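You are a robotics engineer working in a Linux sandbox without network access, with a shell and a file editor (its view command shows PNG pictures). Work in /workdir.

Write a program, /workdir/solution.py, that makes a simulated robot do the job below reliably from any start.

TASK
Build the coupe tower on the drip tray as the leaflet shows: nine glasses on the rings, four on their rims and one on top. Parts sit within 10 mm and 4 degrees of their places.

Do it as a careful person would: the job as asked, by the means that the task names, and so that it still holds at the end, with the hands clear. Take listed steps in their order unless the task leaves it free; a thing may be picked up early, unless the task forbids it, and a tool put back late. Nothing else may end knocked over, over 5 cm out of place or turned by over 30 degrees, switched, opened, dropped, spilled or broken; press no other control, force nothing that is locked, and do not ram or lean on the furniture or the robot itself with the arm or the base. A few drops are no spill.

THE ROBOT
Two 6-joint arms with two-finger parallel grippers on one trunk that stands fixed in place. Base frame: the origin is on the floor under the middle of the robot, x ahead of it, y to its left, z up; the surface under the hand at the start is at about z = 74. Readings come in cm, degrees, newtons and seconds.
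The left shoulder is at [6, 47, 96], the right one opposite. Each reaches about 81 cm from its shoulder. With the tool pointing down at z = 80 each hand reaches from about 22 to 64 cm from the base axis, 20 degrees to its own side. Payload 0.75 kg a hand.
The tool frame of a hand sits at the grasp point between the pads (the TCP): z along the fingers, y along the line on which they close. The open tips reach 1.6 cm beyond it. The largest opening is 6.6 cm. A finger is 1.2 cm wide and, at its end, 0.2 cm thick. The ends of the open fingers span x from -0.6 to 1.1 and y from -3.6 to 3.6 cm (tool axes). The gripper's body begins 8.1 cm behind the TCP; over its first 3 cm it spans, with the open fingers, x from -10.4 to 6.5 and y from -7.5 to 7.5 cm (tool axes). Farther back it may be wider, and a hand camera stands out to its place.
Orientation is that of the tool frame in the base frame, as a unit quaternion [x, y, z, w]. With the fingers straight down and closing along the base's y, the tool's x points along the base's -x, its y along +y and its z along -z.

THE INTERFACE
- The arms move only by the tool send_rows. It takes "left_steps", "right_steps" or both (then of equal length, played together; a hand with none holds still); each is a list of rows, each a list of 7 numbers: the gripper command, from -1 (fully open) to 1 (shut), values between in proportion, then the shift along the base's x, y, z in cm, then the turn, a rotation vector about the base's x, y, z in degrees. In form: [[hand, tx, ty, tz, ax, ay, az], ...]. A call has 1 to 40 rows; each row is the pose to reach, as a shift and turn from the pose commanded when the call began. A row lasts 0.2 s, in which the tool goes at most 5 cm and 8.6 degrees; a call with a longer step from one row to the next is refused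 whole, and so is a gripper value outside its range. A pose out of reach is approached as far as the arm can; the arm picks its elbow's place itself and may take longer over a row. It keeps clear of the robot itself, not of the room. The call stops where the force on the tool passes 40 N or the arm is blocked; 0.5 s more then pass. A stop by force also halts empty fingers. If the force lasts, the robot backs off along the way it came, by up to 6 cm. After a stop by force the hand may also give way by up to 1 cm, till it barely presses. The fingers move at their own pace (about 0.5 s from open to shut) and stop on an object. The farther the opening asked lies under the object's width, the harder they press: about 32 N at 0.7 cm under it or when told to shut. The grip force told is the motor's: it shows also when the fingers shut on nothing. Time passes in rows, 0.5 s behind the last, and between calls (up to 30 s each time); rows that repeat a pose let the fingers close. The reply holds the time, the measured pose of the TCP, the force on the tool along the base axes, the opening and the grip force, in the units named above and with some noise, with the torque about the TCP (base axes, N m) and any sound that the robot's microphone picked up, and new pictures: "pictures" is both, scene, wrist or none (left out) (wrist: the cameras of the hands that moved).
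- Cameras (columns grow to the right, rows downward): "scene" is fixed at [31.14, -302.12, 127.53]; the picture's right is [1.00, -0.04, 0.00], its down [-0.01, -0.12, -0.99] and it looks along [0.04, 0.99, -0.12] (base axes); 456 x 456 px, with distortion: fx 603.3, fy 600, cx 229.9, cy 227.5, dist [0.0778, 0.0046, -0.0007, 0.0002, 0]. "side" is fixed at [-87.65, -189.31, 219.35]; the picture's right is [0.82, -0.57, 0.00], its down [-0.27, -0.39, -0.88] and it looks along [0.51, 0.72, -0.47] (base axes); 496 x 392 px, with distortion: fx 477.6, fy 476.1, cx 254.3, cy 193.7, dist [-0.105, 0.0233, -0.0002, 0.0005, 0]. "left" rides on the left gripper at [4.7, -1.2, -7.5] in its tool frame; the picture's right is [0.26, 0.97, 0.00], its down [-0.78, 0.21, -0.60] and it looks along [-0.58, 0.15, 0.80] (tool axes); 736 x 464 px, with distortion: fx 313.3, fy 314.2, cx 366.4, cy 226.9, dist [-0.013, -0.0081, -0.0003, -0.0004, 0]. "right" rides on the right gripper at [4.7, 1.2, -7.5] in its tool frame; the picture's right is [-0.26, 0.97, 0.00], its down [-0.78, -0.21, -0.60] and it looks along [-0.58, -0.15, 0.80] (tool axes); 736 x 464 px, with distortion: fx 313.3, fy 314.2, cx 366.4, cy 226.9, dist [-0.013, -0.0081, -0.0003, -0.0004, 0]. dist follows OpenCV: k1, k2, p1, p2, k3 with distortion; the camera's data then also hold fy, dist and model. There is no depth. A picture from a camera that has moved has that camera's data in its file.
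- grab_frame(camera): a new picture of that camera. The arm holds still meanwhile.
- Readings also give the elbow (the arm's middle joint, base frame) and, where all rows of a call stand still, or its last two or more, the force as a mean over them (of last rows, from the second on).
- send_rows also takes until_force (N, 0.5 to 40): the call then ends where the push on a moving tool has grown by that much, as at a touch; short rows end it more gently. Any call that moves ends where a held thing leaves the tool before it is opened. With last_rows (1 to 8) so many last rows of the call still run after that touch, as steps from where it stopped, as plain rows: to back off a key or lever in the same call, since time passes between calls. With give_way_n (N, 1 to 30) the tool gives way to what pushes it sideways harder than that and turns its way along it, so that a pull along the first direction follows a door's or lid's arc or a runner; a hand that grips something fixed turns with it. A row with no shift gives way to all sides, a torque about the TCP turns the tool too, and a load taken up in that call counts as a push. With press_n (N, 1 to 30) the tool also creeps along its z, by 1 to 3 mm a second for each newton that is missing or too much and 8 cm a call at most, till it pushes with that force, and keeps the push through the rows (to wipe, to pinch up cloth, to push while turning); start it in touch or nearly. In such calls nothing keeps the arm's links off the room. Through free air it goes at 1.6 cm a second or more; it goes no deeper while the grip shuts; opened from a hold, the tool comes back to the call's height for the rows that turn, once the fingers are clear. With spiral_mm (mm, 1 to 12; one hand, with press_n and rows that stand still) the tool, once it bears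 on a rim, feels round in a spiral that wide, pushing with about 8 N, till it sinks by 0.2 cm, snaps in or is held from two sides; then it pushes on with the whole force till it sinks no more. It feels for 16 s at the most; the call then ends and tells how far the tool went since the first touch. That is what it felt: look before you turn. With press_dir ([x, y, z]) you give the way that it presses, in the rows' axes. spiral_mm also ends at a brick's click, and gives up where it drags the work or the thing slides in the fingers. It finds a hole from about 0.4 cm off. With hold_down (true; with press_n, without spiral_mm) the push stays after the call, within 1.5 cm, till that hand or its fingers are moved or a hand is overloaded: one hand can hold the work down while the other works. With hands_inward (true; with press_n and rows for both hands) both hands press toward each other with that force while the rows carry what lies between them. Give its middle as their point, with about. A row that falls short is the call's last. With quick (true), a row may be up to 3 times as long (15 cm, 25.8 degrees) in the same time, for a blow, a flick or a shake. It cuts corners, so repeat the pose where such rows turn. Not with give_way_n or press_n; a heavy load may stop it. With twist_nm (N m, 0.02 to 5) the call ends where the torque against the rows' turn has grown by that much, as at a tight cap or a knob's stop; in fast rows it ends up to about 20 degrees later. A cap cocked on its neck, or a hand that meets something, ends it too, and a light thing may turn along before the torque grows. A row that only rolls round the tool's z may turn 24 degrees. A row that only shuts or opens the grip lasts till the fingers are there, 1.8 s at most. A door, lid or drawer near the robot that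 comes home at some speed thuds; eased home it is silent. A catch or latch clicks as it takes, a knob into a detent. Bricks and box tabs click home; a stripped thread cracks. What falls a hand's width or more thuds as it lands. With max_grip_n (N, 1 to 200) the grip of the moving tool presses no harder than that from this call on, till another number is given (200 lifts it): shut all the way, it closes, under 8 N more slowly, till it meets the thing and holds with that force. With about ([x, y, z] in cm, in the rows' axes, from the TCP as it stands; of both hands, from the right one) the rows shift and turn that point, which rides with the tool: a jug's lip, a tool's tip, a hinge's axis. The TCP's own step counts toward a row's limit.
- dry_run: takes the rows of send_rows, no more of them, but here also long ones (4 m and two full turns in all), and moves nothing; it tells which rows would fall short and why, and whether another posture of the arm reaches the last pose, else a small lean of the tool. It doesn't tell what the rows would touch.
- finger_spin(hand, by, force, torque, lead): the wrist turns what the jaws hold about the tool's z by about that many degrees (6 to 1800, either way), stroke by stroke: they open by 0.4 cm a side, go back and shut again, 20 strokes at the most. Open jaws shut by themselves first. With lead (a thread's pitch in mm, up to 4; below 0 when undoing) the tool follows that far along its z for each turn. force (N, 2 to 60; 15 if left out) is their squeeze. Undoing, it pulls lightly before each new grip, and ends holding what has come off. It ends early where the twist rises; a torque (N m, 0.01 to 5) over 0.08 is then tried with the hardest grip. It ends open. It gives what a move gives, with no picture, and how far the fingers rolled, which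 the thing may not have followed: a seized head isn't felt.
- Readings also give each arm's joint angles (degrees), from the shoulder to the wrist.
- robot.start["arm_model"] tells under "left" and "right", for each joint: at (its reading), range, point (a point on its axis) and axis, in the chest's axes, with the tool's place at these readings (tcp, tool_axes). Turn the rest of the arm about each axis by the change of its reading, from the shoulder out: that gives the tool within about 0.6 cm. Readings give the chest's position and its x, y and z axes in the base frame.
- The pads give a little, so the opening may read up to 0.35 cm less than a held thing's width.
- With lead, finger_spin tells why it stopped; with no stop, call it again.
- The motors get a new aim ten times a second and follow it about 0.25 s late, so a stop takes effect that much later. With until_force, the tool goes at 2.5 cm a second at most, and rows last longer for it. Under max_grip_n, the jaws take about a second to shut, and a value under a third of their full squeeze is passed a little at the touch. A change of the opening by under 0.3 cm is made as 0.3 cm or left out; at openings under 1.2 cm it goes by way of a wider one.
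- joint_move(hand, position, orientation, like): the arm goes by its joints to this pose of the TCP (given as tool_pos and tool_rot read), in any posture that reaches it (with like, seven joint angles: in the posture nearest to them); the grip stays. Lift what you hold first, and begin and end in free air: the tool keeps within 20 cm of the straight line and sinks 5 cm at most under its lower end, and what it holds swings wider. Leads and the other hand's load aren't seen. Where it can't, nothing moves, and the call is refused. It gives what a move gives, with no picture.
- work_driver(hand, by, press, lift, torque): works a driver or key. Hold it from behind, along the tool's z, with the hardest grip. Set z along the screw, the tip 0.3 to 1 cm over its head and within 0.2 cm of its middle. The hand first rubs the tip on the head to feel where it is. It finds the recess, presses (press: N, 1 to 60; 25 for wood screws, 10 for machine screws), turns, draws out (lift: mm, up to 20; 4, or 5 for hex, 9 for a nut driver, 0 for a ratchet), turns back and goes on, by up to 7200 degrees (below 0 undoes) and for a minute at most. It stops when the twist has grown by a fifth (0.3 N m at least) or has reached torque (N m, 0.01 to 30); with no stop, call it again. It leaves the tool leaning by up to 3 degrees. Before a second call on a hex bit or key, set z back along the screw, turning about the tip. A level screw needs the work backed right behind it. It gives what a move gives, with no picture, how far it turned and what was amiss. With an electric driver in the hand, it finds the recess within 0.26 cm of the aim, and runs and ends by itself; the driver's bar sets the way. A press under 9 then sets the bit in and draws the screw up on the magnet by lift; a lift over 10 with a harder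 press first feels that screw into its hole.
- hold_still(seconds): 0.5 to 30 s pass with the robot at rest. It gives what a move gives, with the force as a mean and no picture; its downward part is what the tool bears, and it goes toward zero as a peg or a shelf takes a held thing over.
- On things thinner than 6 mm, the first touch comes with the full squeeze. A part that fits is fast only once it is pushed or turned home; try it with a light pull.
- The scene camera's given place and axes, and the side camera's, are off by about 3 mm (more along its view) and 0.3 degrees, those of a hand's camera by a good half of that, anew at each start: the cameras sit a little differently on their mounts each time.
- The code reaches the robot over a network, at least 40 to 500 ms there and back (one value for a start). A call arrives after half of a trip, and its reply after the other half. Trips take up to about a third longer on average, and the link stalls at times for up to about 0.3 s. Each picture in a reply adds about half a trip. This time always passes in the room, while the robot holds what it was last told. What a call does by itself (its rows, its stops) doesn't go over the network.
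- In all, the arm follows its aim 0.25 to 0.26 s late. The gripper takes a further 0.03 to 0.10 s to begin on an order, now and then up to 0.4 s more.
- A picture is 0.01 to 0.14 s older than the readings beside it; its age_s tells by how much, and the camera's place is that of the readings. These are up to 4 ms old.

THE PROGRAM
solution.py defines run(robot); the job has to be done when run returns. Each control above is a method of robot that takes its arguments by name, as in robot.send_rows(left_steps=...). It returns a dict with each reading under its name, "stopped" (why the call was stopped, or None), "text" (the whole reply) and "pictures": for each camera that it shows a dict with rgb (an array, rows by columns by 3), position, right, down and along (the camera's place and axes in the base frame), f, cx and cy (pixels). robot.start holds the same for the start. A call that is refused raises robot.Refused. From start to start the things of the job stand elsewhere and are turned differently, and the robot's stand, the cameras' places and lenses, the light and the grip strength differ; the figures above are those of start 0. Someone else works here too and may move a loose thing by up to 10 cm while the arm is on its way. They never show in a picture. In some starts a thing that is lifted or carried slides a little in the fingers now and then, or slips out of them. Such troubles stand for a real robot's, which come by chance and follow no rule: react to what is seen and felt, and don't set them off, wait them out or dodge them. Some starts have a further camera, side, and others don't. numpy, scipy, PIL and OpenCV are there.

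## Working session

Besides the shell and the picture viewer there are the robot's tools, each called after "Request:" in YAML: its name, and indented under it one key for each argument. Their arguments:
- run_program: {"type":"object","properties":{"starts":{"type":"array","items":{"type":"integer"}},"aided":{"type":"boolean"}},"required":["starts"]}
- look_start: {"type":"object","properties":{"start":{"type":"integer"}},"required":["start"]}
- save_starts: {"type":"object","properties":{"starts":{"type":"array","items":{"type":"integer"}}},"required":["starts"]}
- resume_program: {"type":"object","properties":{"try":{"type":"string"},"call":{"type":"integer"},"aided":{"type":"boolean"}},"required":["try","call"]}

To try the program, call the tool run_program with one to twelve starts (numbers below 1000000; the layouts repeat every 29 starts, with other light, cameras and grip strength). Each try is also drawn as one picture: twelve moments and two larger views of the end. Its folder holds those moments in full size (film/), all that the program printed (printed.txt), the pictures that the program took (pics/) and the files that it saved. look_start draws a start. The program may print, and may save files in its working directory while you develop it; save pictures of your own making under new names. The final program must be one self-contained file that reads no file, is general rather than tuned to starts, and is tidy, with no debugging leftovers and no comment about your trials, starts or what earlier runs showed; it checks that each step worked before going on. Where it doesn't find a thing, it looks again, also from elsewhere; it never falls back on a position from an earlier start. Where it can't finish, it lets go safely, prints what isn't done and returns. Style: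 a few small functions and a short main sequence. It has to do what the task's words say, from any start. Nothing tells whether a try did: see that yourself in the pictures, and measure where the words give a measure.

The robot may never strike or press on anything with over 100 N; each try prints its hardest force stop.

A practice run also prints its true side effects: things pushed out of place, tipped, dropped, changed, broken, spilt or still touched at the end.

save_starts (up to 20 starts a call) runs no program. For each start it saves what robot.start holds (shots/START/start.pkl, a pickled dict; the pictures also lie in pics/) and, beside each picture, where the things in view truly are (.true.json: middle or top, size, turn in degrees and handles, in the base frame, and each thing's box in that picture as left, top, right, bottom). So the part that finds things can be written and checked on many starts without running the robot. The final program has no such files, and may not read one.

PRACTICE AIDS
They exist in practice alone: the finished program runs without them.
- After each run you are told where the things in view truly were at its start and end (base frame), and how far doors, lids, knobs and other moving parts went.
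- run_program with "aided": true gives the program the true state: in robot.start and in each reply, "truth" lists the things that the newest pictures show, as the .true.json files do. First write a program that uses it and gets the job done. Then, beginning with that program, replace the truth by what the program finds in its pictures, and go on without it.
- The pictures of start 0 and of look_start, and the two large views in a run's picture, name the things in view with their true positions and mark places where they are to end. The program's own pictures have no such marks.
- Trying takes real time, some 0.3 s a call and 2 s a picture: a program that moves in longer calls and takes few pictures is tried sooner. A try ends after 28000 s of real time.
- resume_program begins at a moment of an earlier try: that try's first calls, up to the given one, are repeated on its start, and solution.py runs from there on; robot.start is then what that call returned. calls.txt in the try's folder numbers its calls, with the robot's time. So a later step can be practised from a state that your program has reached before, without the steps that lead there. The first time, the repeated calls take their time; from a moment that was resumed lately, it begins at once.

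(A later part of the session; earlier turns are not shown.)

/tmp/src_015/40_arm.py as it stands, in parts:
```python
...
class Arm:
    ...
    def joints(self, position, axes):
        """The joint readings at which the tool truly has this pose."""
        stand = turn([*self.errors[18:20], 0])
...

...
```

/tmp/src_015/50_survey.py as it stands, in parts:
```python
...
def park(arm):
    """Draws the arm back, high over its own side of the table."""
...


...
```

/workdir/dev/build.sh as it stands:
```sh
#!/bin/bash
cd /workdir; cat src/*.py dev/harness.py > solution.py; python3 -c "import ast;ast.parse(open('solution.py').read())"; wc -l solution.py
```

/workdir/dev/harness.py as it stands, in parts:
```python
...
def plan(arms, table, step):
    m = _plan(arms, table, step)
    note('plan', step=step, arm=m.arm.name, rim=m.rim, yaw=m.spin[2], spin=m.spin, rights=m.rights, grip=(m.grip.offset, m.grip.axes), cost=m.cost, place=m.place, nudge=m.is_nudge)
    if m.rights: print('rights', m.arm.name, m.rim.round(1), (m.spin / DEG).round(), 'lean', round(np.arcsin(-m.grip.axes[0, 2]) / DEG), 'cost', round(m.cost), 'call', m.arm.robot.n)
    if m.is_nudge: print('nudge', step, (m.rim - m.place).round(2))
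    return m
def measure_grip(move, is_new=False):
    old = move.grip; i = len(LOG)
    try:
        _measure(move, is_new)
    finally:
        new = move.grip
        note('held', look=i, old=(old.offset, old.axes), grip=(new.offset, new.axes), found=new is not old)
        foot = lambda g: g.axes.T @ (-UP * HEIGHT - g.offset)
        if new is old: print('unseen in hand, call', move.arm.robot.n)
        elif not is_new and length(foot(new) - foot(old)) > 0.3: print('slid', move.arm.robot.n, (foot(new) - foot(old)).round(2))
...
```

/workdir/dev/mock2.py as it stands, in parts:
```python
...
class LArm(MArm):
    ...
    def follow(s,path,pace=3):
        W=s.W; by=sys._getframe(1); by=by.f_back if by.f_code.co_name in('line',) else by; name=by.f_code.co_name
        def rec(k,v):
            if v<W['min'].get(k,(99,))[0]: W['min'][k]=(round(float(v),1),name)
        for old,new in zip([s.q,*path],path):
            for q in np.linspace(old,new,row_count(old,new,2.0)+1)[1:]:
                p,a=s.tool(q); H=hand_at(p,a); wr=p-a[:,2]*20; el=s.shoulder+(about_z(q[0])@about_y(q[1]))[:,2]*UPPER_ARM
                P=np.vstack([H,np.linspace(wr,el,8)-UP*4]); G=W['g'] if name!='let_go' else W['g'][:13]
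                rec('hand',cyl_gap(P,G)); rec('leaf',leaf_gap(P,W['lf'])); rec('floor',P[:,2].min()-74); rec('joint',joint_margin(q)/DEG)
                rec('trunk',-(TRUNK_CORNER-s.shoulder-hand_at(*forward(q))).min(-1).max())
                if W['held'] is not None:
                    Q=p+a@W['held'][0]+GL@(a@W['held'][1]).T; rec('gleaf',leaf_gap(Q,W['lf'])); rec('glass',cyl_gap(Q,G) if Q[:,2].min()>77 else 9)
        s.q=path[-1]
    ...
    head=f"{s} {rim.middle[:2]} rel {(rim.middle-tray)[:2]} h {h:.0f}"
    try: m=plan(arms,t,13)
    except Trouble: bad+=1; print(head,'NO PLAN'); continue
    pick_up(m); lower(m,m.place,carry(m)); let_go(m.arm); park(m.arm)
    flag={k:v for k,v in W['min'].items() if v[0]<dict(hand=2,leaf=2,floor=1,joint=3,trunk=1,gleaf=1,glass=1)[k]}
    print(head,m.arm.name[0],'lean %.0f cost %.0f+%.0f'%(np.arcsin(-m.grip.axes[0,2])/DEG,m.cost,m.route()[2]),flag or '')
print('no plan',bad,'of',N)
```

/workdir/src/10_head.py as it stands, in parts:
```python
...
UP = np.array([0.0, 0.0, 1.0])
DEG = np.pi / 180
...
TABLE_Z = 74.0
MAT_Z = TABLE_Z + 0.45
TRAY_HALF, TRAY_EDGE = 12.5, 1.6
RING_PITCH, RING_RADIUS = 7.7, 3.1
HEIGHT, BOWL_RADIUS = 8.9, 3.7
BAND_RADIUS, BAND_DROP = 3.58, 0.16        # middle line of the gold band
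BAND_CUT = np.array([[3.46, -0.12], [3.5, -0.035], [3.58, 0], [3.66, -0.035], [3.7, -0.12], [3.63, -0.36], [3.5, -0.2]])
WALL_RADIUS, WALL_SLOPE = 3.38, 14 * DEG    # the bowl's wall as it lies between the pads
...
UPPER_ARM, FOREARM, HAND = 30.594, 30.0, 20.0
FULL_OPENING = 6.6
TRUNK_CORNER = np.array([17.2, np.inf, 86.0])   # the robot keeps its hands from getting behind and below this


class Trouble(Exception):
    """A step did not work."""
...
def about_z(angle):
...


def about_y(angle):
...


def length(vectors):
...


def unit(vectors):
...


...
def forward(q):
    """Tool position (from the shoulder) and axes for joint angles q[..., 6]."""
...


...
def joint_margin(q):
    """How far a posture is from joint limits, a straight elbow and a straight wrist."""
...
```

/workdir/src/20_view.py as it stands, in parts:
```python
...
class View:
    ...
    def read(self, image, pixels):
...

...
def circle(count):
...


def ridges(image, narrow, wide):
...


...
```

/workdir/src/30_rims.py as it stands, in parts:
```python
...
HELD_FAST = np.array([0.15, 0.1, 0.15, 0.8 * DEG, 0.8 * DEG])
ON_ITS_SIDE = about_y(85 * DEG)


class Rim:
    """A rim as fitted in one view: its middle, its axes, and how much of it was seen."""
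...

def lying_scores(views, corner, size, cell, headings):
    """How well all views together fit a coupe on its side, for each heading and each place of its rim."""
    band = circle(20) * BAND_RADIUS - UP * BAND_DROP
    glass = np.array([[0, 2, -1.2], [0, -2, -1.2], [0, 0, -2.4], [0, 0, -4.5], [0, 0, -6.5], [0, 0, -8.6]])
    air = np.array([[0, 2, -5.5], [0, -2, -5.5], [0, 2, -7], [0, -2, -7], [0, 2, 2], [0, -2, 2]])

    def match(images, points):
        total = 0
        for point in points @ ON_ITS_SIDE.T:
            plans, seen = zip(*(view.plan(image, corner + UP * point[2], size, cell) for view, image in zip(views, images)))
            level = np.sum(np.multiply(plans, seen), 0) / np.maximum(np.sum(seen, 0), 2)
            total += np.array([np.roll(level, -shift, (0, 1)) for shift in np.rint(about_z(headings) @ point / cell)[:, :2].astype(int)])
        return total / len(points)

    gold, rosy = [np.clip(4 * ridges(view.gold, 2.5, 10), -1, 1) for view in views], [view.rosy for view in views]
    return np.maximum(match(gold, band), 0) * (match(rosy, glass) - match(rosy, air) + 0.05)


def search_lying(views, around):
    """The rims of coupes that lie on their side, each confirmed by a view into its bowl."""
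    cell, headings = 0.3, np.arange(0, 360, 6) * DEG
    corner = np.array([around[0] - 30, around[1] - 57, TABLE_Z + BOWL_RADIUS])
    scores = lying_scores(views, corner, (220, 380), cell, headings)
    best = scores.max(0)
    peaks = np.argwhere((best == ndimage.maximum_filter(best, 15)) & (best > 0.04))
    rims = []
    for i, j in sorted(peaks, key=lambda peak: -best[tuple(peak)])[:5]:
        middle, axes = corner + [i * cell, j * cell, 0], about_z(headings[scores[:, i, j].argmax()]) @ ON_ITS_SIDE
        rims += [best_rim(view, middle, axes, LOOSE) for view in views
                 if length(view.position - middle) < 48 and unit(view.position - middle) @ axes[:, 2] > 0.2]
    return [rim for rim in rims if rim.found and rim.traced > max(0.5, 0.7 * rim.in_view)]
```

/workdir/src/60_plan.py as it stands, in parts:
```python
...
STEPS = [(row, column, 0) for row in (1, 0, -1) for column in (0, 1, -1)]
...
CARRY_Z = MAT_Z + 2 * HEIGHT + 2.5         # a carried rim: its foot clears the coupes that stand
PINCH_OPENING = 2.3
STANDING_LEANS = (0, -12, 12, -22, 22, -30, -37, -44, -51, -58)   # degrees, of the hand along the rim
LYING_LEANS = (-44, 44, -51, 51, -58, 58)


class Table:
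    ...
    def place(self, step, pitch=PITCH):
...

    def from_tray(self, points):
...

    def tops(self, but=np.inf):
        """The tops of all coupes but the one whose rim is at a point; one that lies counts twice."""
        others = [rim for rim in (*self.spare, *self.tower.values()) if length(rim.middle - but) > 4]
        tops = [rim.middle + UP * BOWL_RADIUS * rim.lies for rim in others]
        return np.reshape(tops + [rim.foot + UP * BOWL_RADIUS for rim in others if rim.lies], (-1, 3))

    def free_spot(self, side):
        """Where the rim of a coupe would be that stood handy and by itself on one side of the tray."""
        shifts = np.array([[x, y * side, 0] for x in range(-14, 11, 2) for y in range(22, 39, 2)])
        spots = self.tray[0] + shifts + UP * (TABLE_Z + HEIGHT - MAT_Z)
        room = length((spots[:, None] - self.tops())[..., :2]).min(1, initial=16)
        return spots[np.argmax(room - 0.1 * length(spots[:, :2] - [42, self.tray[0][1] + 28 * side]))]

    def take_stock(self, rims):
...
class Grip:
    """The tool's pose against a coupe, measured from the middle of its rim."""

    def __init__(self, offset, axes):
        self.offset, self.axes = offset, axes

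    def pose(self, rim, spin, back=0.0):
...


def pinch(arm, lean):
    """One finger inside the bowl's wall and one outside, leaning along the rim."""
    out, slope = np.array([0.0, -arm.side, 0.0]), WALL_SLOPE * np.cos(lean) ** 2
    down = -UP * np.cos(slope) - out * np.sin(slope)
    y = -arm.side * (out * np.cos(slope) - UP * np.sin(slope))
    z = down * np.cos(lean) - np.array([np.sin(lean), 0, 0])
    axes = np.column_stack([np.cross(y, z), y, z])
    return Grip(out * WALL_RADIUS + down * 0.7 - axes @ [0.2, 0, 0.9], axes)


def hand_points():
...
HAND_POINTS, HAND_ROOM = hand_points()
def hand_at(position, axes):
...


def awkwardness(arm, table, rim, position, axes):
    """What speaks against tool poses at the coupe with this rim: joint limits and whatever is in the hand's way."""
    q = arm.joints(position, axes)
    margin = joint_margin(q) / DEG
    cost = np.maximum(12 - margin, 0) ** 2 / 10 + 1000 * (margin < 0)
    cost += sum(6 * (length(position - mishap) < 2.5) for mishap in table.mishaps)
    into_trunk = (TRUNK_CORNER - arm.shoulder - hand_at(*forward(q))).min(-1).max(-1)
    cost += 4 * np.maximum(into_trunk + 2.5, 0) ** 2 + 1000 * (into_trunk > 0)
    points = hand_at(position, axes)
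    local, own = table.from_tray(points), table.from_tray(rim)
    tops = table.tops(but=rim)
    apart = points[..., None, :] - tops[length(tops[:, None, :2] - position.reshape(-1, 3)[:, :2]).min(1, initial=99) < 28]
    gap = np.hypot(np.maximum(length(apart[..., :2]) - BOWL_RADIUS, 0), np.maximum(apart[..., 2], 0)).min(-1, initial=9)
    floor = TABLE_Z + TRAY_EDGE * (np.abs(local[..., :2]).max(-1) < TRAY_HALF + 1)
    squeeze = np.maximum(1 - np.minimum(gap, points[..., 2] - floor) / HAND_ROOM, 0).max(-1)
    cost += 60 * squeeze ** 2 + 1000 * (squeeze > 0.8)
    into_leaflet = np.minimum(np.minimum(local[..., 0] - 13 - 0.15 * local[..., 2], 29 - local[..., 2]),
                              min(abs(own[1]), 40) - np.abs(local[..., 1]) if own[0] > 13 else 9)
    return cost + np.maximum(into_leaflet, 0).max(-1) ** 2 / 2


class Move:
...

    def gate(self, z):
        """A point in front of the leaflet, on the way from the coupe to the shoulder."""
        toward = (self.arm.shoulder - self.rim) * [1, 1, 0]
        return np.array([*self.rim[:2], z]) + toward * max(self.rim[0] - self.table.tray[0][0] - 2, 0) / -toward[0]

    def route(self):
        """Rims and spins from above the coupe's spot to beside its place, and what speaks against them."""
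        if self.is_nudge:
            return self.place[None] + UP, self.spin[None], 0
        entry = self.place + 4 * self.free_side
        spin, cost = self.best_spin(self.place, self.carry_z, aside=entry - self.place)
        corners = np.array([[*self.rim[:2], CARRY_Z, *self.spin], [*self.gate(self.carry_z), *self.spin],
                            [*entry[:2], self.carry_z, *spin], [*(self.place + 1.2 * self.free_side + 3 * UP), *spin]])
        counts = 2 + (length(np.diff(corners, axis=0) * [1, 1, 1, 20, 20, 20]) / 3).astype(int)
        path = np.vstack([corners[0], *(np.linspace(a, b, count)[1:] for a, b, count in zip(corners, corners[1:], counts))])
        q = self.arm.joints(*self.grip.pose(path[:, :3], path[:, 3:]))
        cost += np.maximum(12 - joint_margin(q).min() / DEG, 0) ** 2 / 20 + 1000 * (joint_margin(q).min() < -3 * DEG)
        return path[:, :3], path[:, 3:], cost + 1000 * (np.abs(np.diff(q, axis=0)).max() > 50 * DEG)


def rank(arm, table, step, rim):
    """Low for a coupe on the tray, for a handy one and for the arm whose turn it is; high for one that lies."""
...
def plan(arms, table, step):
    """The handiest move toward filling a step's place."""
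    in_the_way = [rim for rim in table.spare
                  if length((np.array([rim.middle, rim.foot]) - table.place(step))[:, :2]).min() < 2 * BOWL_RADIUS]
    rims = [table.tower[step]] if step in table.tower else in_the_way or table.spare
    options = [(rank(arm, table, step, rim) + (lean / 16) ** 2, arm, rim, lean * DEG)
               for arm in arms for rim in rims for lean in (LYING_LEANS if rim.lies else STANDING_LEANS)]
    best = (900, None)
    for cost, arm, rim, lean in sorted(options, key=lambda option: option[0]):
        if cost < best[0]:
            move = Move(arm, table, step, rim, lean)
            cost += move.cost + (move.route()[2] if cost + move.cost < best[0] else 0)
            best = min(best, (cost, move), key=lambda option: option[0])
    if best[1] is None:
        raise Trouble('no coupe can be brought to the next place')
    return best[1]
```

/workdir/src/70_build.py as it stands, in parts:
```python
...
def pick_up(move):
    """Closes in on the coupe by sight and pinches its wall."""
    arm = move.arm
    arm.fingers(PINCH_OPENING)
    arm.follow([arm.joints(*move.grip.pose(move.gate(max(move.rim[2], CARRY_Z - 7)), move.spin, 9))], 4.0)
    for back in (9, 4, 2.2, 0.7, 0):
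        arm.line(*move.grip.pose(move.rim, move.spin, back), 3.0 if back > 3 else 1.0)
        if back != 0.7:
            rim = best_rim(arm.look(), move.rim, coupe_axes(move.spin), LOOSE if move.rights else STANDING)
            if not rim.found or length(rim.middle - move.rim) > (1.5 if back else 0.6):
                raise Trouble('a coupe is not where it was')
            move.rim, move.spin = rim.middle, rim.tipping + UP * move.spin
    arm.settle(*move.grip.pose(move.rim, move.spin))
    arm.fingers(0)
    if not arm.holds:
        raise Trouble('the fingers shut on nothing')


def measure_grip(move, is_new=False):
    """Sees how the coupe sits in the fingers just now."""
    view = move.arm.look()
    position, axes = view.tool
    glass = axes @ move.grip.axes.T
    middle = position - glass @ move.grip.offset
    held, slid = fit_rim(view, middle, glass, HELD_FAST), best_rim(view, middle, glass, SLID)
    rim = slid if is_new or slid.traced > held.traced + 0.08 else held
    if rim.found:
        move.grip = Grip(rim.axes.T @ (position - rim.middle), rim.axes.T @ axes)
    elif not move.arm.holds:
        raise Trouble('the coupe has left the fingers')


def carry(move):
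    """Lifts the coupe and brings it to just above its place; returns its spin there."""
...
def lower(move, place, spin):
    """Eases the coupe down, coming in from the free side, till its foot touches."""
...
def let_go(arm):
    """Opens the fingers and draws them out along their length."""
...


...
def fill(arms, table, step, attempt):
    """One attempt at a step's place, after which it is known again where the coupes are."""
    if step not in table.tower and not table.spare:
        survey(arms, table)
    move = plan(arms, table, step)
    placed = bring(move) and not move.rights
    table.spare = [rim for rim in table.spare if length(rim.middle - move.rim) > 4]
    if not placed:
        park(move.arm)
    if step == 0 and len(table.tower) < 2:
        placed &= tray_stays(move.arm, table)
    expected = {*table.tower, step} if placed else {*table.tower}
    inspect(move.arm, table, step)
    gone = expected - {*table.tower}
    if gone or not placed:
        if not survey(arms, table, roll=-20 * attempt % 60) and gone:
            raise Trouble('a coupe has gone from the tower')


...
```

```bash
cd /workdir; python3 - <<'EOF'
def sub(path, old, new):
    s=open(path).read(); assert s.count(old)==1,(path,old,s.count(old)); open(path,'w').write(s.replace(old,new))
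R='src/30_rims.py'
s=open(R).read()
s=s[:s.index('def lying_scores')]+'''def search_lying(views, around):
    """The rims of coupes that lie on their side, found in all views together by their gold band and rosy glass."""
    cell, size, headings = 0.3, (220, 380), about_z(np.arange(0, 360, 4) * DEG)
    corner = np.array([around[0] - 30, around[1] - 57, TABLE_Z + BOWL_RADIUS])

    def match(images, points):
        """The images' mean at these points of a coupe, for each of its headings and places."""
        total = 0
        for point in points @ ON_ITS_SIDE.T:
            plans, seen = zip(*(view.plan(image, corner + UP * point[2], size, cell) for view, image in zip(views, images)))
            level = np.float32(np.sum(np.multiply(plans, seen), 0) / np.maximum(np.sum(seen, 0), 2))
            shifts = np.rint(headings @ point / cell).astype(int)[:, :2]
            total += np.array([np.roll(level, -shift, (0, 1)) for shift in shifts])
        return np.maximum(total, 0) / len(points)

    gold, rosy = [np.clip(4 * ridges(view.gold, 2.5, 10), -1, 1) for view in views], [view.rosy for view in views]
    scores = match(gold, BAND_POINTS) * np.maximum(match(rosy, IN_GLASS) - match(rosy, BESIDE_GLASS), 0) ** 2
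    best = scores.max(0)
    return [Rim(corner + [i * cell, j * cell, 0], headings[scores[:, i, j].argmax()] @ ON_ITS_SIDE, 1, best[i, j])
            for i, j in np.argwhere((best == ndimage.maximum_filter(best, 31)) & (best > 0.14))]
'''
s=s.replace('''ON_ITS_SIDE = about_y(85 * DEG)
''','''
# The axes of a coupe that lies, and points of a coupe's outline from the middle of its rim.
ON_ITS_SIDE = about_y(85 * DEG)
BAND_POINTS = circle(20) * BAND_RADIUS - UP * BAND_DROP
IN_GLASS = np.array([[0, 2, -1.2], [0, -2, -1.2], [0, 0, -2.4], [0, 0, -4.5], [0, 0, -6.5], [0, 0, -8.6]])
BESIDE_GLASS = np.array([[0, y, z] for y in (2, -2) for z in (2, -5.5, -7)])
''')
open(R,'w').write(s)

P='src/60_plan.py'
sub(P,'''STANDING_LEANS = (0, -12, 12, -22, 22, -30, -37, -44, -51, -58)   # degrees, of the hand along the rim
LYING_LEANS = (-44, 44, -51, 51, -58, 58)
''','''WORK_HALF, OTHER_THINGS = 49.0, 13.0       # this far aside from the tray, other things stand this high
''')
sub(P,'''    def tops(self, but=np.inf):''','''    def tops(self, but):''')
sub(P,'''    def free_spot(self, side):
        """Where the rim of a coupe would be that stood handy and by itself on one side of the tray."""
        shifts = np.array([[x, y * side, 0] for x in range(-14, 11, 2) for y in range(22, 39, 2)])
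        spots = self.tray[0] + shifts + UP * (TABLE_Z + HEIGHT - MAT_Z)
        room = length((spots[:, None] - self.tops())[..., :2]).min(1, initial=16)
        return spots[np.argmax(room - 0.1 * length(spots[:, :2] - [42, self.tray[0][1] + 28 * side]))]
''','''    def free_spot(self, side, rim, z):
        """A handy place with room around it, on one side of the tray, for this rim at height z."""
        handy = np.array([38, self.tray[0][1] + 29 * side, z])
        spots = handy + [[x, y, 0] for x in range(-8, 13, 2) for y in range(-6, 9, 2)]
        room = length((spots[:, None] - self.tops(but=rim))[..., :2]).min(1, initial=16)
        return spots[np.argmax(room - 0.1 * length(spots - handy))]
''')
sub(P,'''    def __init__(self, offset, axes):
        self.offset, self.axes = offset, axes
''','''    def __init__(self, offset, axes, by_stem=False):
        self.offset, self.axes, self.by_stem = offset, axes, by_stem
''')
sub(P,'''    return Grip(out * WALL_RADIUS + down * 0.7 - axes @ [0.2, 0, 0.9], axes)

''','''    return Grip(out * WALL_RADIUS + down * 0.7 - axes @ PAD_MIDDLE, axes)


def grips(arm, rim):
    """The ways to take a coupe, each with what speaks against it. The stem serves only to shift one that lies."""
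    if not rim.lies:
        return [((lean / 20) ** 2, pinch(arm, lean * DEG)) for lean in (0, -12, 12, -22, 22, -30, -37, -44, -51, -58)]
    across = [np.column_stack([[0, 0, way], [0, way, 0], [-1.0, 0, 0]]) for way in (1, -1)]
    return ([((lean / 20) ** 2, pinch(arm, lean * DEG)) for lean in (-44, 44, -51, 51, -58, 58)]
            + [(20, Grip(-UP * STEM_DROP - axes @ PAD_MIDDLE, axes, by_stem=True)) for axes in across])

''')
s=open(P).read()
a,b=s.index('def awkwardness'),s.index('    def gate')
s=s[:a]+'''def strain(arm, position, axes):
    """What speaks against tool poses on the robot's part: joint limits, the trunk, a hand far from upright."""
    q = arm.joints(position, axes)
    margin = joint_margin(q) / DEG
    into_trunk = (TRUNK_CORNER - arm.shoulder - hand_at(*forward(q))).min(-1).max(-1)
    return (np.maximum(12 - margin, 0) ** 2 / 10 + 4 * np.maximum(into_trunk + 2.5, 0) ** 2
            + 1000 * ((margin < 0) | (into_trunk > 0)) + 10 * (1 + axes[..., 2, 2]))


def crowding(table, tops, rim, position, axes):
    """What speaks against tool poses at a rim on the table's part: coupes, the leaflet, whatever else is there."""
    points = hand_at(position, axes)
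    apart = points[..., None, :] - tops[length(tops[:, :2] - rim[:2]) < 32]
    gap = np.hypot(np.maximum(length(apart[..., :2]) - BOWL_RADIUS, 0), np.maximum(apart[..., 2], 0)).min(-1, initial=9)
    (ahead, aside, high), own = np.moveaxis(table.from_tray(points), -1, 0), table.from_tray(rim)
    floor = (TABLE_Z + TRAY_EDGE * (np.maximum(abs(ahead), abs(aside)) < TRAY_HALF + 1)
             + OTHER_THINGS * (abs(aside) > max(WORK_HALF, abs(own[1]) + 4)))
    squeeze = np.maximum(1 - np.minimum(gap, points[..., 2] - floor) / HAND_ROOM, 0).max(-1)
    into_leaflet = np.minimum(np.minimum(ahead - 13 - 0.15 * high, 29 - high),
                              min(abs(own[1]), 40) - abs(aside) if own[0] > 13 else 9)
    return (60 * squeeze ** 2 + 1000 * (squeeze > 0.8) + np.maximum(into_leaflet, 0).max(-1) ** 2 / 2
            + sum(6 * (length(position - mishap) < 2.5) for mishap in table.mishaps))


class Move:
    """A coupe's way to a step's place or, if it lies on its side, to a free spot."""

    def __init__(self, arm, table, step, rim, grip):
        self.arm, self.table, self.grip = arm, table, grip
        self.rim, self.is_rescue, self.end_tipping = rim.middle, rim.lies, rim.tipping * grip.by_stem
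        self.place = table.place(step)
        if self.is_rescue:
            self.place = table.free_spot(arm.side, self.rim, TABLE_Z + (BOWL_RADIUS if grip.by_stem else HEIGHT))
        self.free_side = table.tray[1] @ unit(np.array([-1, np.sign(STEPS[step][1]) or arm.side, 0]))
        self.is_nudge = length(self.rim - self.place) < 3
        self.carry_z = max(CARRY_Z + HEIGHT * self.is_rescue, self.place[2] + 3)
        above = [*self.rim[:2], self.rim[2] + 1 if self.is_nudge else CARRY_Z]
        self.spin, self.cost = self.best_spin(self.rim, above, rim.tipping)

    def best_spin(self, rim, above, tipping):
        """The spin at which the hand can best go in and out at a rim, and hold the coupe above it."""
        toward, yaws = rim - self.arm.shoulder, np.arange(-175, 176, 7) * DEG
        spins = tipping + np.outer(np.arctan2(toward[1], toward[0]) + yaws, UP)
        poses = self.grip.pose(np.array([rim, rim, rim, rim, above]), spins[:, None], np.array([0, 2, 5, 9, 0]))
        costs = (strain(self.arm, *poses) + crowding(self.table, self.table.tops(but=self.rim), rim, *poses)).max(1)
        costs += ndimage.uniform_filter1d(np.minimum(costs - costs.min(), 30), 3) / 2 + yaws ** 2 / 6
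        return spins[costs.argmin()], costs.min()

'''+s[b:]
open(P,'w').write(s)
sub(P,'''            return self.place[None] + UP, self.spin[None], 0
        entry = self.place + 4 * self.free_side
        spin, cost = self.best_spin(self.place, self.carry_z, aside=entry - self.place)
''','''            return self.place[None] + UP, self.spin[None], 1000 * self.grip.by_stem
        entry = [*(self.place + 4 * self.free_side)[:2], self.carry_z]
        spin, cost = self.best_spin(self.place, entry, self.end_tipping)
''')
sub(P,"[*entry[:2], self.carry_z, *spin], [*(self","[*entry, *spin], [*(self")
sub(P,'''    options = [(rank(arm, table, step, rim) + (lean / 16) ** 2, arm, rim, lean * DEG)
               for arm in arms for rim in rims for lean in (LYING_LEANS if rim.lies else STANDING_LEANS)]
''','''    options = [(rank(arm, table, step, rim) + cost, arm, rim, grip)
               for arm in arms for rim in rims for cost, grip in grips(arm, rim)]
''')
sub(P,"for cost, arm, rim, lean in sorted","for cost, arm, rim, grip in sorted")
sub(P,"Move(arm, table, step, rim, lean)","Move(arm, table, step, rim, grip)")
H='src/10_head.py'
sub(H,"HEIGHT, BOWL_RADIUS = 8.9, 3.7\n","HEIGHT, BOWL_RADIUS, STEM_DROP = 8.9, 3.7, 5.7\n")
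sub(H,"FULL_OPENING = 6.6\n","FULL_OPENING = 6.6\nPAD_MIDDLE = np.array([0.2, 0, 0.9])       # in the tool frame\n")
B='src/70_build.py'
sub(B,"if back != 0.7:","if back != 0.7 and not move.grip.by_stem:")
sub(B,"LOOSE if move.rights","LOOSE if move.is_rescue")
sub(B,"not move.rights","not move.is_rescue")
sub(B,'''    """Sees how the coupe sits in the fingers just now."""
    view''','''    """Sees how the coupe sits in the fingers just now."""
    if not move.arm.holds:
        raise Trouble('the coupe has left the fingers')
    if move.grip.by_stem:
        return
    view''')
sub(B,'''        move.grip = Grip(rim.axes.T @ (position - rim.middle), rim.axes.T @ axes)
    elif not move.arm.holds:
        raise Trouble('the coupe has left the fingers')
''','''        move.grip = Grip(rim.axes.T @ (position - rim.middle), rim.axes.T @ axes)
''')
sub(B,"if step not in table.tower and not table.spare:","if step not in table.tower and all(rim.lies for rim in table.spare):")
sub(B,'"""Closes in on the coupe by sight and pinches its wall."""','"""Closes in on the coupe, by sight where its rim can be seen, and shuts the fingers on it."""')
D='dev/harness.py'
s=open(D).read().replace('m.rights','m.is_rescue').replace("print('rights', m.arm.name,","print('shifts' if m.grip.by_stem else 'rights', m.arm.name,").replace("if new is old: print","if new is old and not new.by_stem: print")
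open(D,'w').write(s)
M='dev/mock2.py'
s=open(M).read()
s=s.replace("""    try: m=plan(arms,t,13)
    except Trouble: bad+=1; print(head,'NO PLAN'); continue
    pick_up(m); lower(m,m.place,carry(m)); let_go(m.arm); park(m.arm)
""","""    try:
        for _ in range(4):
            m=plan(arms,t,13); pick_up(m); lower(m,m.place,carry(m)); let_go(m.arm); park(m.arm)
            if not m.grip.by_stem: break
            head+=f' STEM {m.arm.name[0]} {m.cost:.0f}+{m.route()[2]:.0f}'; W['g'].pop(); W['rim']=Rim(m.place,ax,1,1); t.spare=[W['rim']]; stems+=1
    except Trouble: bad+=1; print(head,'NO PLAN'); continue
""").replace("bad=0;","bad=stems=0;").replace("print('no plan',bad,'of',N)","print('no plan',bad,'stems',stems,'of',N)")
s=s.replace("    print(head,m.arm.name[0]","    if flag or m.cost+m.route()[2]>14 or head.count('STEM')>1: print(head,m.arm.name[0]")
s=s.replace("rec('floor',P[:,2].min()-74);","rec('floor',(P[:,2]-74-12*(P[:,1]<tray[1]-51.5)).min());")
open(M,'w').write(s)
EOF
cd dev; export OMP_NUM_THREADS=1 OPENBLAS_NUM_THREADS=1; (python3 mock2.py 0 100 > /tmp/a.txt & python3 mock2.py 1 100 > /tmp/b.txt; wait); cat /tmp/a.txt /tmp/b.txt
```

```text
3 [57.1 38.2] rel [18.6 41.2] h 129 l lean 58 cost 25+17 
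25 [ 60.2 -28.3] rel [ 21.7 -35.3] h 19 STEM r 16+4 NO PLAN
13 [ 19.3 -12.3] rel [-24.2 -14.3] h 209 STEM r 13+0 r lean 51 cost 3+4 {'hand': (1.4, 'pick_up')}
8 [61.6 34.5] rel [18.1 32.5] h 180 l lean 44 cost 12+3 
1 [74.3 20.5] rel [30.8 18.5] h 342 NO PLAN
19 [ 44.3 -31.2] rel [ -4.2 -38.2] h 353 r lean -58 cost 1+13 {'joint': (-0.4, 'carry')}
6 [35.8 25.2] rel [-12.7  18.2] h 199 l lean 44 cost 11+4 {'hand': (1.6, 'pick_up')}
26 [ 59.3 -18.8] rel [ 15.8 -20.8] h 28 STEM r 7+5 r lean -58 cost 1+12 {'joint': (-0.2, 'carry')}
24 [65.9 32.4] rel [27.4 35.4] h 340 NO PLAN
3 [23.4 31.7] rel [-15.1  34.7] h 279 STEM l 2+1 l lean -58 cost 2+12 {'joint': (-0.3, 'carry')}
12 [30.9 25. ] rel [-12.6  23. ] h 317 STEM l 2+1 l lean -58 cost 1+9 {'joint': (2.7, 'carry')}
7 [ 44.6 -39.4] rel [  6.1 -41.4] h 202 r lean 58 cost 11+14 {'floor': (0.7, 'pick_up')}
19 [ 66.6 -35.6] rel [ 18.1 -42.6] h 140 r lean -44 cost 14+4 
14 [ 33.2 -31.7] rel [ -5.3 -33.7] h 142 r lean 44 cost 3+12 {'joint': (-1.5, 'carry')}
25 [ 57.2 -25.4] rel [ 18.7 -32.4] h 25 STEM r 6+2 NO PLAN
20 [ 56.8 -43.8] rel [ 18.3 -40.8] h 171 r lean 44 cost 20+3 
2 [57.3 33.8] rel [18.8 36.8] h 297 STEM l 5+1 l lean -58 cost 1+13 {'joint': (-1.1, 'carry')}
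3 [49.9 21.7] rel [11.4 24.7] h 311 STEM l 2+1 l lean -58 cost 1+12 {'joint': (0.0, 'carry')}
10 [47.4 21.5] rel [ 8.9 24.5] h 318 STEM l 1+2 l lean -58 cost 1+13 {'joint': (-0.8, 'carry')}
14 [55.4 23.5] rel [16.9 21.5] h 201 STEM l 2+1 l lean 44 cost 3+4 {'leaf': (0.7, 'pick_up'), 'gleaf': (0.8, 'carry')}
17 [67.9 38.4] rel [29.4 36.4] h 55 STEM l 36+1 l lean -44 cost 3+3 {'joint': (-0.2, 'pick_up')}
8 [ 51.8 -15. ] rel [  8.3 -17. ] h 26 STEM r 2+2 r lean -58 cost 1+12 {'joint': (-0.0, 'carry')}
28 [ 42.5 -17.9] rel [ -1.  -19.9] h 30 STEM r 2+2 r lean -58 cost 1+12 {'joint': (-0.2, 'carry')}
10 [40.7 20. ] rel [ 2.2 23. ] h 307 STEM l 1+1 l lean -58 cost 1+13 {'joint': (-0.6, 'carry')}
5 [26.4 21.3] rel [-12.1  19.3] h 297 STEM l 2+1 l lean -58 cost 1+10 {'joint': (2.2, 'carry')}
6 [81.6 34.5] rel [33.1 27.5] h 303 NO PLAN
28 [ 76.1 -24.3] rel [ 32.6 -26.3] h 56 NO PLAN
no plan 6 stems 48 of 100
24 [ 64.8 -29. ] rel [ 26.3 -26. ] h 29 STEM r 7+2 r lean -58 cost 1+9 {'joint': (2.6, 'carry')}
20 [ 41.8 -24.2] rel [  3.3 -21.2] h 54 STEM r 1+1 r lean -58 cost 1+11 {'joint': (1.3, 'carry')}
4 [27.6 27. ] rel [-15.9  25. ] h 275 l lean -58 cost 3+9 {'joint': (2.3, 'carry')}
5 [ 40.3 -26.1] rel [  1.8 -28.1] h 152 r lean -44 cost 3+8 {'joint': (1.8, 'carry')}
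9 [ 40.8 -31.3] rel [  2.3 -28.3] h 28 r lean -58 cost 3+12 {'joint': (0.4, 'carry')}
8 [ 41.6 -31.9] rel [ -1.9 -33.9] h 360 r lean -58 cost 2+9 {'joint': (2.5, 'carry')}
20 [ 34.3 -19.8] rel [ -4.2 -16.8] h 10 r lean -58 cost 5+5 {'hand': (1.8, 'pick_up')}
10 [31.6 22.1] rel [-6.9 25.1] h 285 STEM l 1+1 l lean -58 cost 2+13 {'joint': (-0.6, 'carry')}
23 [ 60.8 -25. ] rel [ 17.3 -27. ] h 34 STEM r 2+2 r lean -58 cost 1+12 {'joint': (-0.3, 'carry')}
11 [61.5 41.9] rel [18.  39.9] h 114 l lean 58 cost 12+5 
12 [ 37.7 -24.7] rel [ -5.8 -26.7] h 33 r lean -58 cost 1+14 {'joint': (-1.7, 'carry')}
0 [ 38.9 -14.1] rel [ -9.6 -21.1] h 48 STEM r 2+2 NO PLAN
3 [ 70.4 -38.2] rel [ 31.9 -35.2] h 347 STEM r 49+7 r lean -58 cost 3+5 {'joint': (1.4, 'carry')}
18 [55.1 23.8] rel [16.6 26.8] h 198 l lean 44 cost 13+5 
11 [71.4 27.3] rel [27.9 25.3] h 50 STEM l 29+1 l lean -44 cost 3+3 {'joint': (2.2, 'pick_up')}
1 [ 53.5 -22.8] rel [ 10.  -24.8] h 21 STEM r 2+1 r lean -58 cost 1+12 {'joint': (0.2, 'carry')}
16 [65.7 37.3] rel [27.2 40.3] h 108 STEM l 84+0 l lean 44 cost 2+3 {'leaf': (0.2, 'pick_up')}
5 [ 46.6 -19.2] rel [  8.1 -21.2] h 76 STEM r 1+1 r lean -58 cost 1+10 {'joint': (1.6, 'carry')}
28 [63.9 38.8] rel [20.4 36.8] h 255 l lean -44 cost 21+3 
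1 [ 37.2 -16.1] rel [ -6.3 -18.1] h 37 NO PLAN
0 [69.8 34.1] rel [21.3 27.1] h 207 l lean 44 cost 30+4 {'leaf': (0.0, 'pick_up')}
26 [64.7 41.6] rel [21.2 39.6] h 113 l lean 58 cost 11+5 
4 [42.2 25.1] rel [-1.3 23.1] h 347 STEM l 1+1 l lean -58 cost 1+10 {'joint': (2.0, 'carry')}
27 [41.3 14.1] rel [ 2.8 17.1] h 290 STEM l 1+1 l lean -58 cost 1+12 {'joint': (-0.2, 'carry')}
no plan 2 stems 40 of 100
```

```bash
cd /workdir; ls -la . src dev; wc -l src/*.py
```

```text
.:
total 96
drwxr-xr-x  8 agent agent  4096 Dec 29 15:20 .
drwxr-xr-x 22 root  root   4096 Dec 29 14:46 ..
drwxr-xr-x  2 agent agent  4096 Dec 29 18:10 dev
drwxr-xr-x  2 agent agent  4096 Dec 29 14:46 pics
drwxr-xr-x 52 agent agent  4096 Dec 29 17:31 runs
drwxr-xr-x 31 agent agent  4096 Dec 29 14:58 shots
-rw-r--r--  1 agent agent 55175 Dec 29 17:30 solution.py
drwxr-xr-x  2 agent agent  4096 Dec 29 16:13 src
drwxr-xr-x  3 agent agent  4096 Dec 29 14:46 start0

dev:
total 3452
drwxr-xr-x 2 agent agent    4096 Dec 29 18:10 .
drwxr-xr-x 8 agent agent    4096 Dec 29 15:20 ..
-rw-r--r-- 1 agent agent     362 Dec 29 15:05 a1.py
-rw-r--r-- 1 agent agent     812 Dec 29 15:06 a2.py
-rw-r--r-- 1 agent agent    2022 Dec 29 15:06 a3.py
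-rw-r--r-- 1 agent agent     668 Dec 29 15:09 a4.py
-rw-r--r-- 1 agent agent     435 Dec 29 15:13 a5.py
-rw-r--r-- 1 agent agent     774 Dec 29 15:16 a6.py
-rw-r--r-- 1 agent agent     704 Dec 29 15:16 a7.py
-rw-r--r-- 1 agent agent    2199 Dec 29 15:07 base.py
-rw-r--r-- 1 agent agent    4160 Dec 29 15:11 base2.py
-rwxr-xr-x 1 agent agent     149 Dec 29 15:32 build.sh
-rw-r--r-- 1 agent agent    1797 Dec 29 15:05 cam.py
-rw-r--r-- 1 agent agent     816 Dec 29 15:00 e1.py
-rw-r--r-- 1 agent agent    1320 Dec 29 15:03 e2.py
-rw-r--r-- 1 agent agent     954 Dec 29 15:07 e3.py
-rw-r--r-- 1 agent agent    1862 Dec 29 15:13 e4.py
-rw-r--r-- 1 agent agent     650 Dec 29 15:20 e5.py
-rw-r--r-- 1 agent agent    1641 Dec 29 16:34 e6.py
-rw-r--r-- 1 agent agent    1172 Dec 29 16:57 e7.py
-rw-r--r-- 1 agent agent    1982 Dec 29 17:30 e8.py
-rw-r--r-- 1 agent agent    4663 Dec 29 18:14 harness.py
-rw-r--r-- 1 agent agent    1357 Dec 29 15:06 kin.py
-rw-r--r-- 1 agent agent  102019 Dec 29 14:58 lay_a.png
-rw-r--r-- 1 agent agent   86370 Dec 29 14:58 lay_b.png
-rw-r--r-- 1 agent agent    1533 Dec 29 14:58 layouts.py
-rw-r--r-- 1 agent agent    1395 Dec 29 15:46 lib.py
-rw-r--r-- 1 agent agent    5216 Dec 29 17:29 mock.py
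-rw-r--r-- 1 agent agent    3123 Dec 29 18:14 mock2.py
-rw-r--r-- 1 agent agent    1172 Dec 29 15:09 plot.py
-rw-r--r-- 1 agent agent   51459 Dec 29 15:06 poses4.pkl
-rw-r--r-- 1 agent agent    2662 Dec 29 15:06 ringfit.py
-rw-r--r-- 1 agent agent     824 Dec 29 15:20 t0.py
-rw-r--r-- 1 agent agent    1003 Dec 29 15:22 t1.py
-rw-r--r-- 1 agent agent     465 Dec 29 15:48 t10.py
-rw-r--r-- 1 agent agent    1412 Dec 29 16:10 t11.py
-rw-r--r-- 1 agent agent     872 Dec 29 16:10 t12.py
-rw-r--r-- 1 agent agent     831 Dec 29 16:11 t13.py
-rw-r--r-- 1 agent agent    1379 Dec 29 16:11 t14.py
-rw-r--r-- 1 agent agent    1142 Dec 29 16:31 t15.py
-rw-r--r-- 1 agent agent     720 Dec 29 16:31 t16.py
-rw-r--r-- 1 agent agent    1342 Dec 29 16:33 t17.py
-rw-r--r-- 1 agent agent     414 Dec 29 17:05 t18.py
-rw-r--r-- 1 agent agent     710 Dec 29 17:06 t19.py
-rw-r--r-- 1 agent agent     718 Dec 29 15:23 t2.py
-rw-r--r-- 1 agent agent     551 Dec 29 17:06 t20.py
-rw-r--r-- 1 agent agent     856 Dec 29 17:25 t21.py
-rw-r--r-- 1 agent agent    2154 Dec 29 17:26 t22.py
-rw-r--r-- 1 agent agent    1022 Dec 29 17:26 t23.py
-rw-r--r-- 1 agent agent    1563 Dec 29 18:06 t24.py
-rw-r--r-- 1 agent agent     628 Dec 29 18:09 t25.py
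-rw-r--r-- 1 agent agent    1733 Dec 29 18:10 t26.py
-rw-r--r-- 1 agent agent    1449 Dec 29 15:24 t3.py
-rw-r--r-- 1 agent agent     299 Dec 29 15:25 t4.py
-rw-r--r-- 1 agent agent     822 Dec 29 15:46 t5.py
-rw-r--r-- 1 agent agent    1298 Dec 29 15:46 t6.py
-rw-r--r-- 1 agent agent     430 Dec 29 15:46 t7.py
-rw-r--r-- 1 agent agent    2436 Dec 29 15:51 t8.py
-rw-r--r-- 1 agent agent     940 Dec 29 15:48 t9.py
-rw-r--r-- 1 agent agent 1582000 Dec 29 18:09 v.png
-rw-r--r-- 1 agent agent 1459460 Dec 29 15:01 v2.png

src:
total 68
drwxr-xr-x 2 agent agent  4096 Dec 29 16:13 .
drwxr-xr-x 8 agent agent  4096 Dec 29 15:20 ..
-rw-r--r-- 1 agent agent  3620 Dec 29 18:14 10_head.py
-rw-r--r-- 1 agent agent  8170 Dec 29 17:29 20_view.py
-rw-r--r-- 1 agent agent  6118 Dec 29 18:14 30_rims.py
-rw-r--r-- 1 agent agent  8637 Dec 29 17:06 40_arm.py
-rw-r--r-- 1 agent agent  2983 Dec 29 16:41 50_survey.py
-rw-r--r-- 1 agent agent 11528 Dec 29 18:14 60_plan.py
-rw-r--r-- 1 agent agent  8257 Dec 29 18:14 70_build.py
   98 src/10_head.py
  162 src/20_view.py
  102 src/30_rims.py
  164 src/40_arm.py
   60 src/50_survey.py
  204 src/60_plan.py
  199 src/70_build.py
  989 total
```

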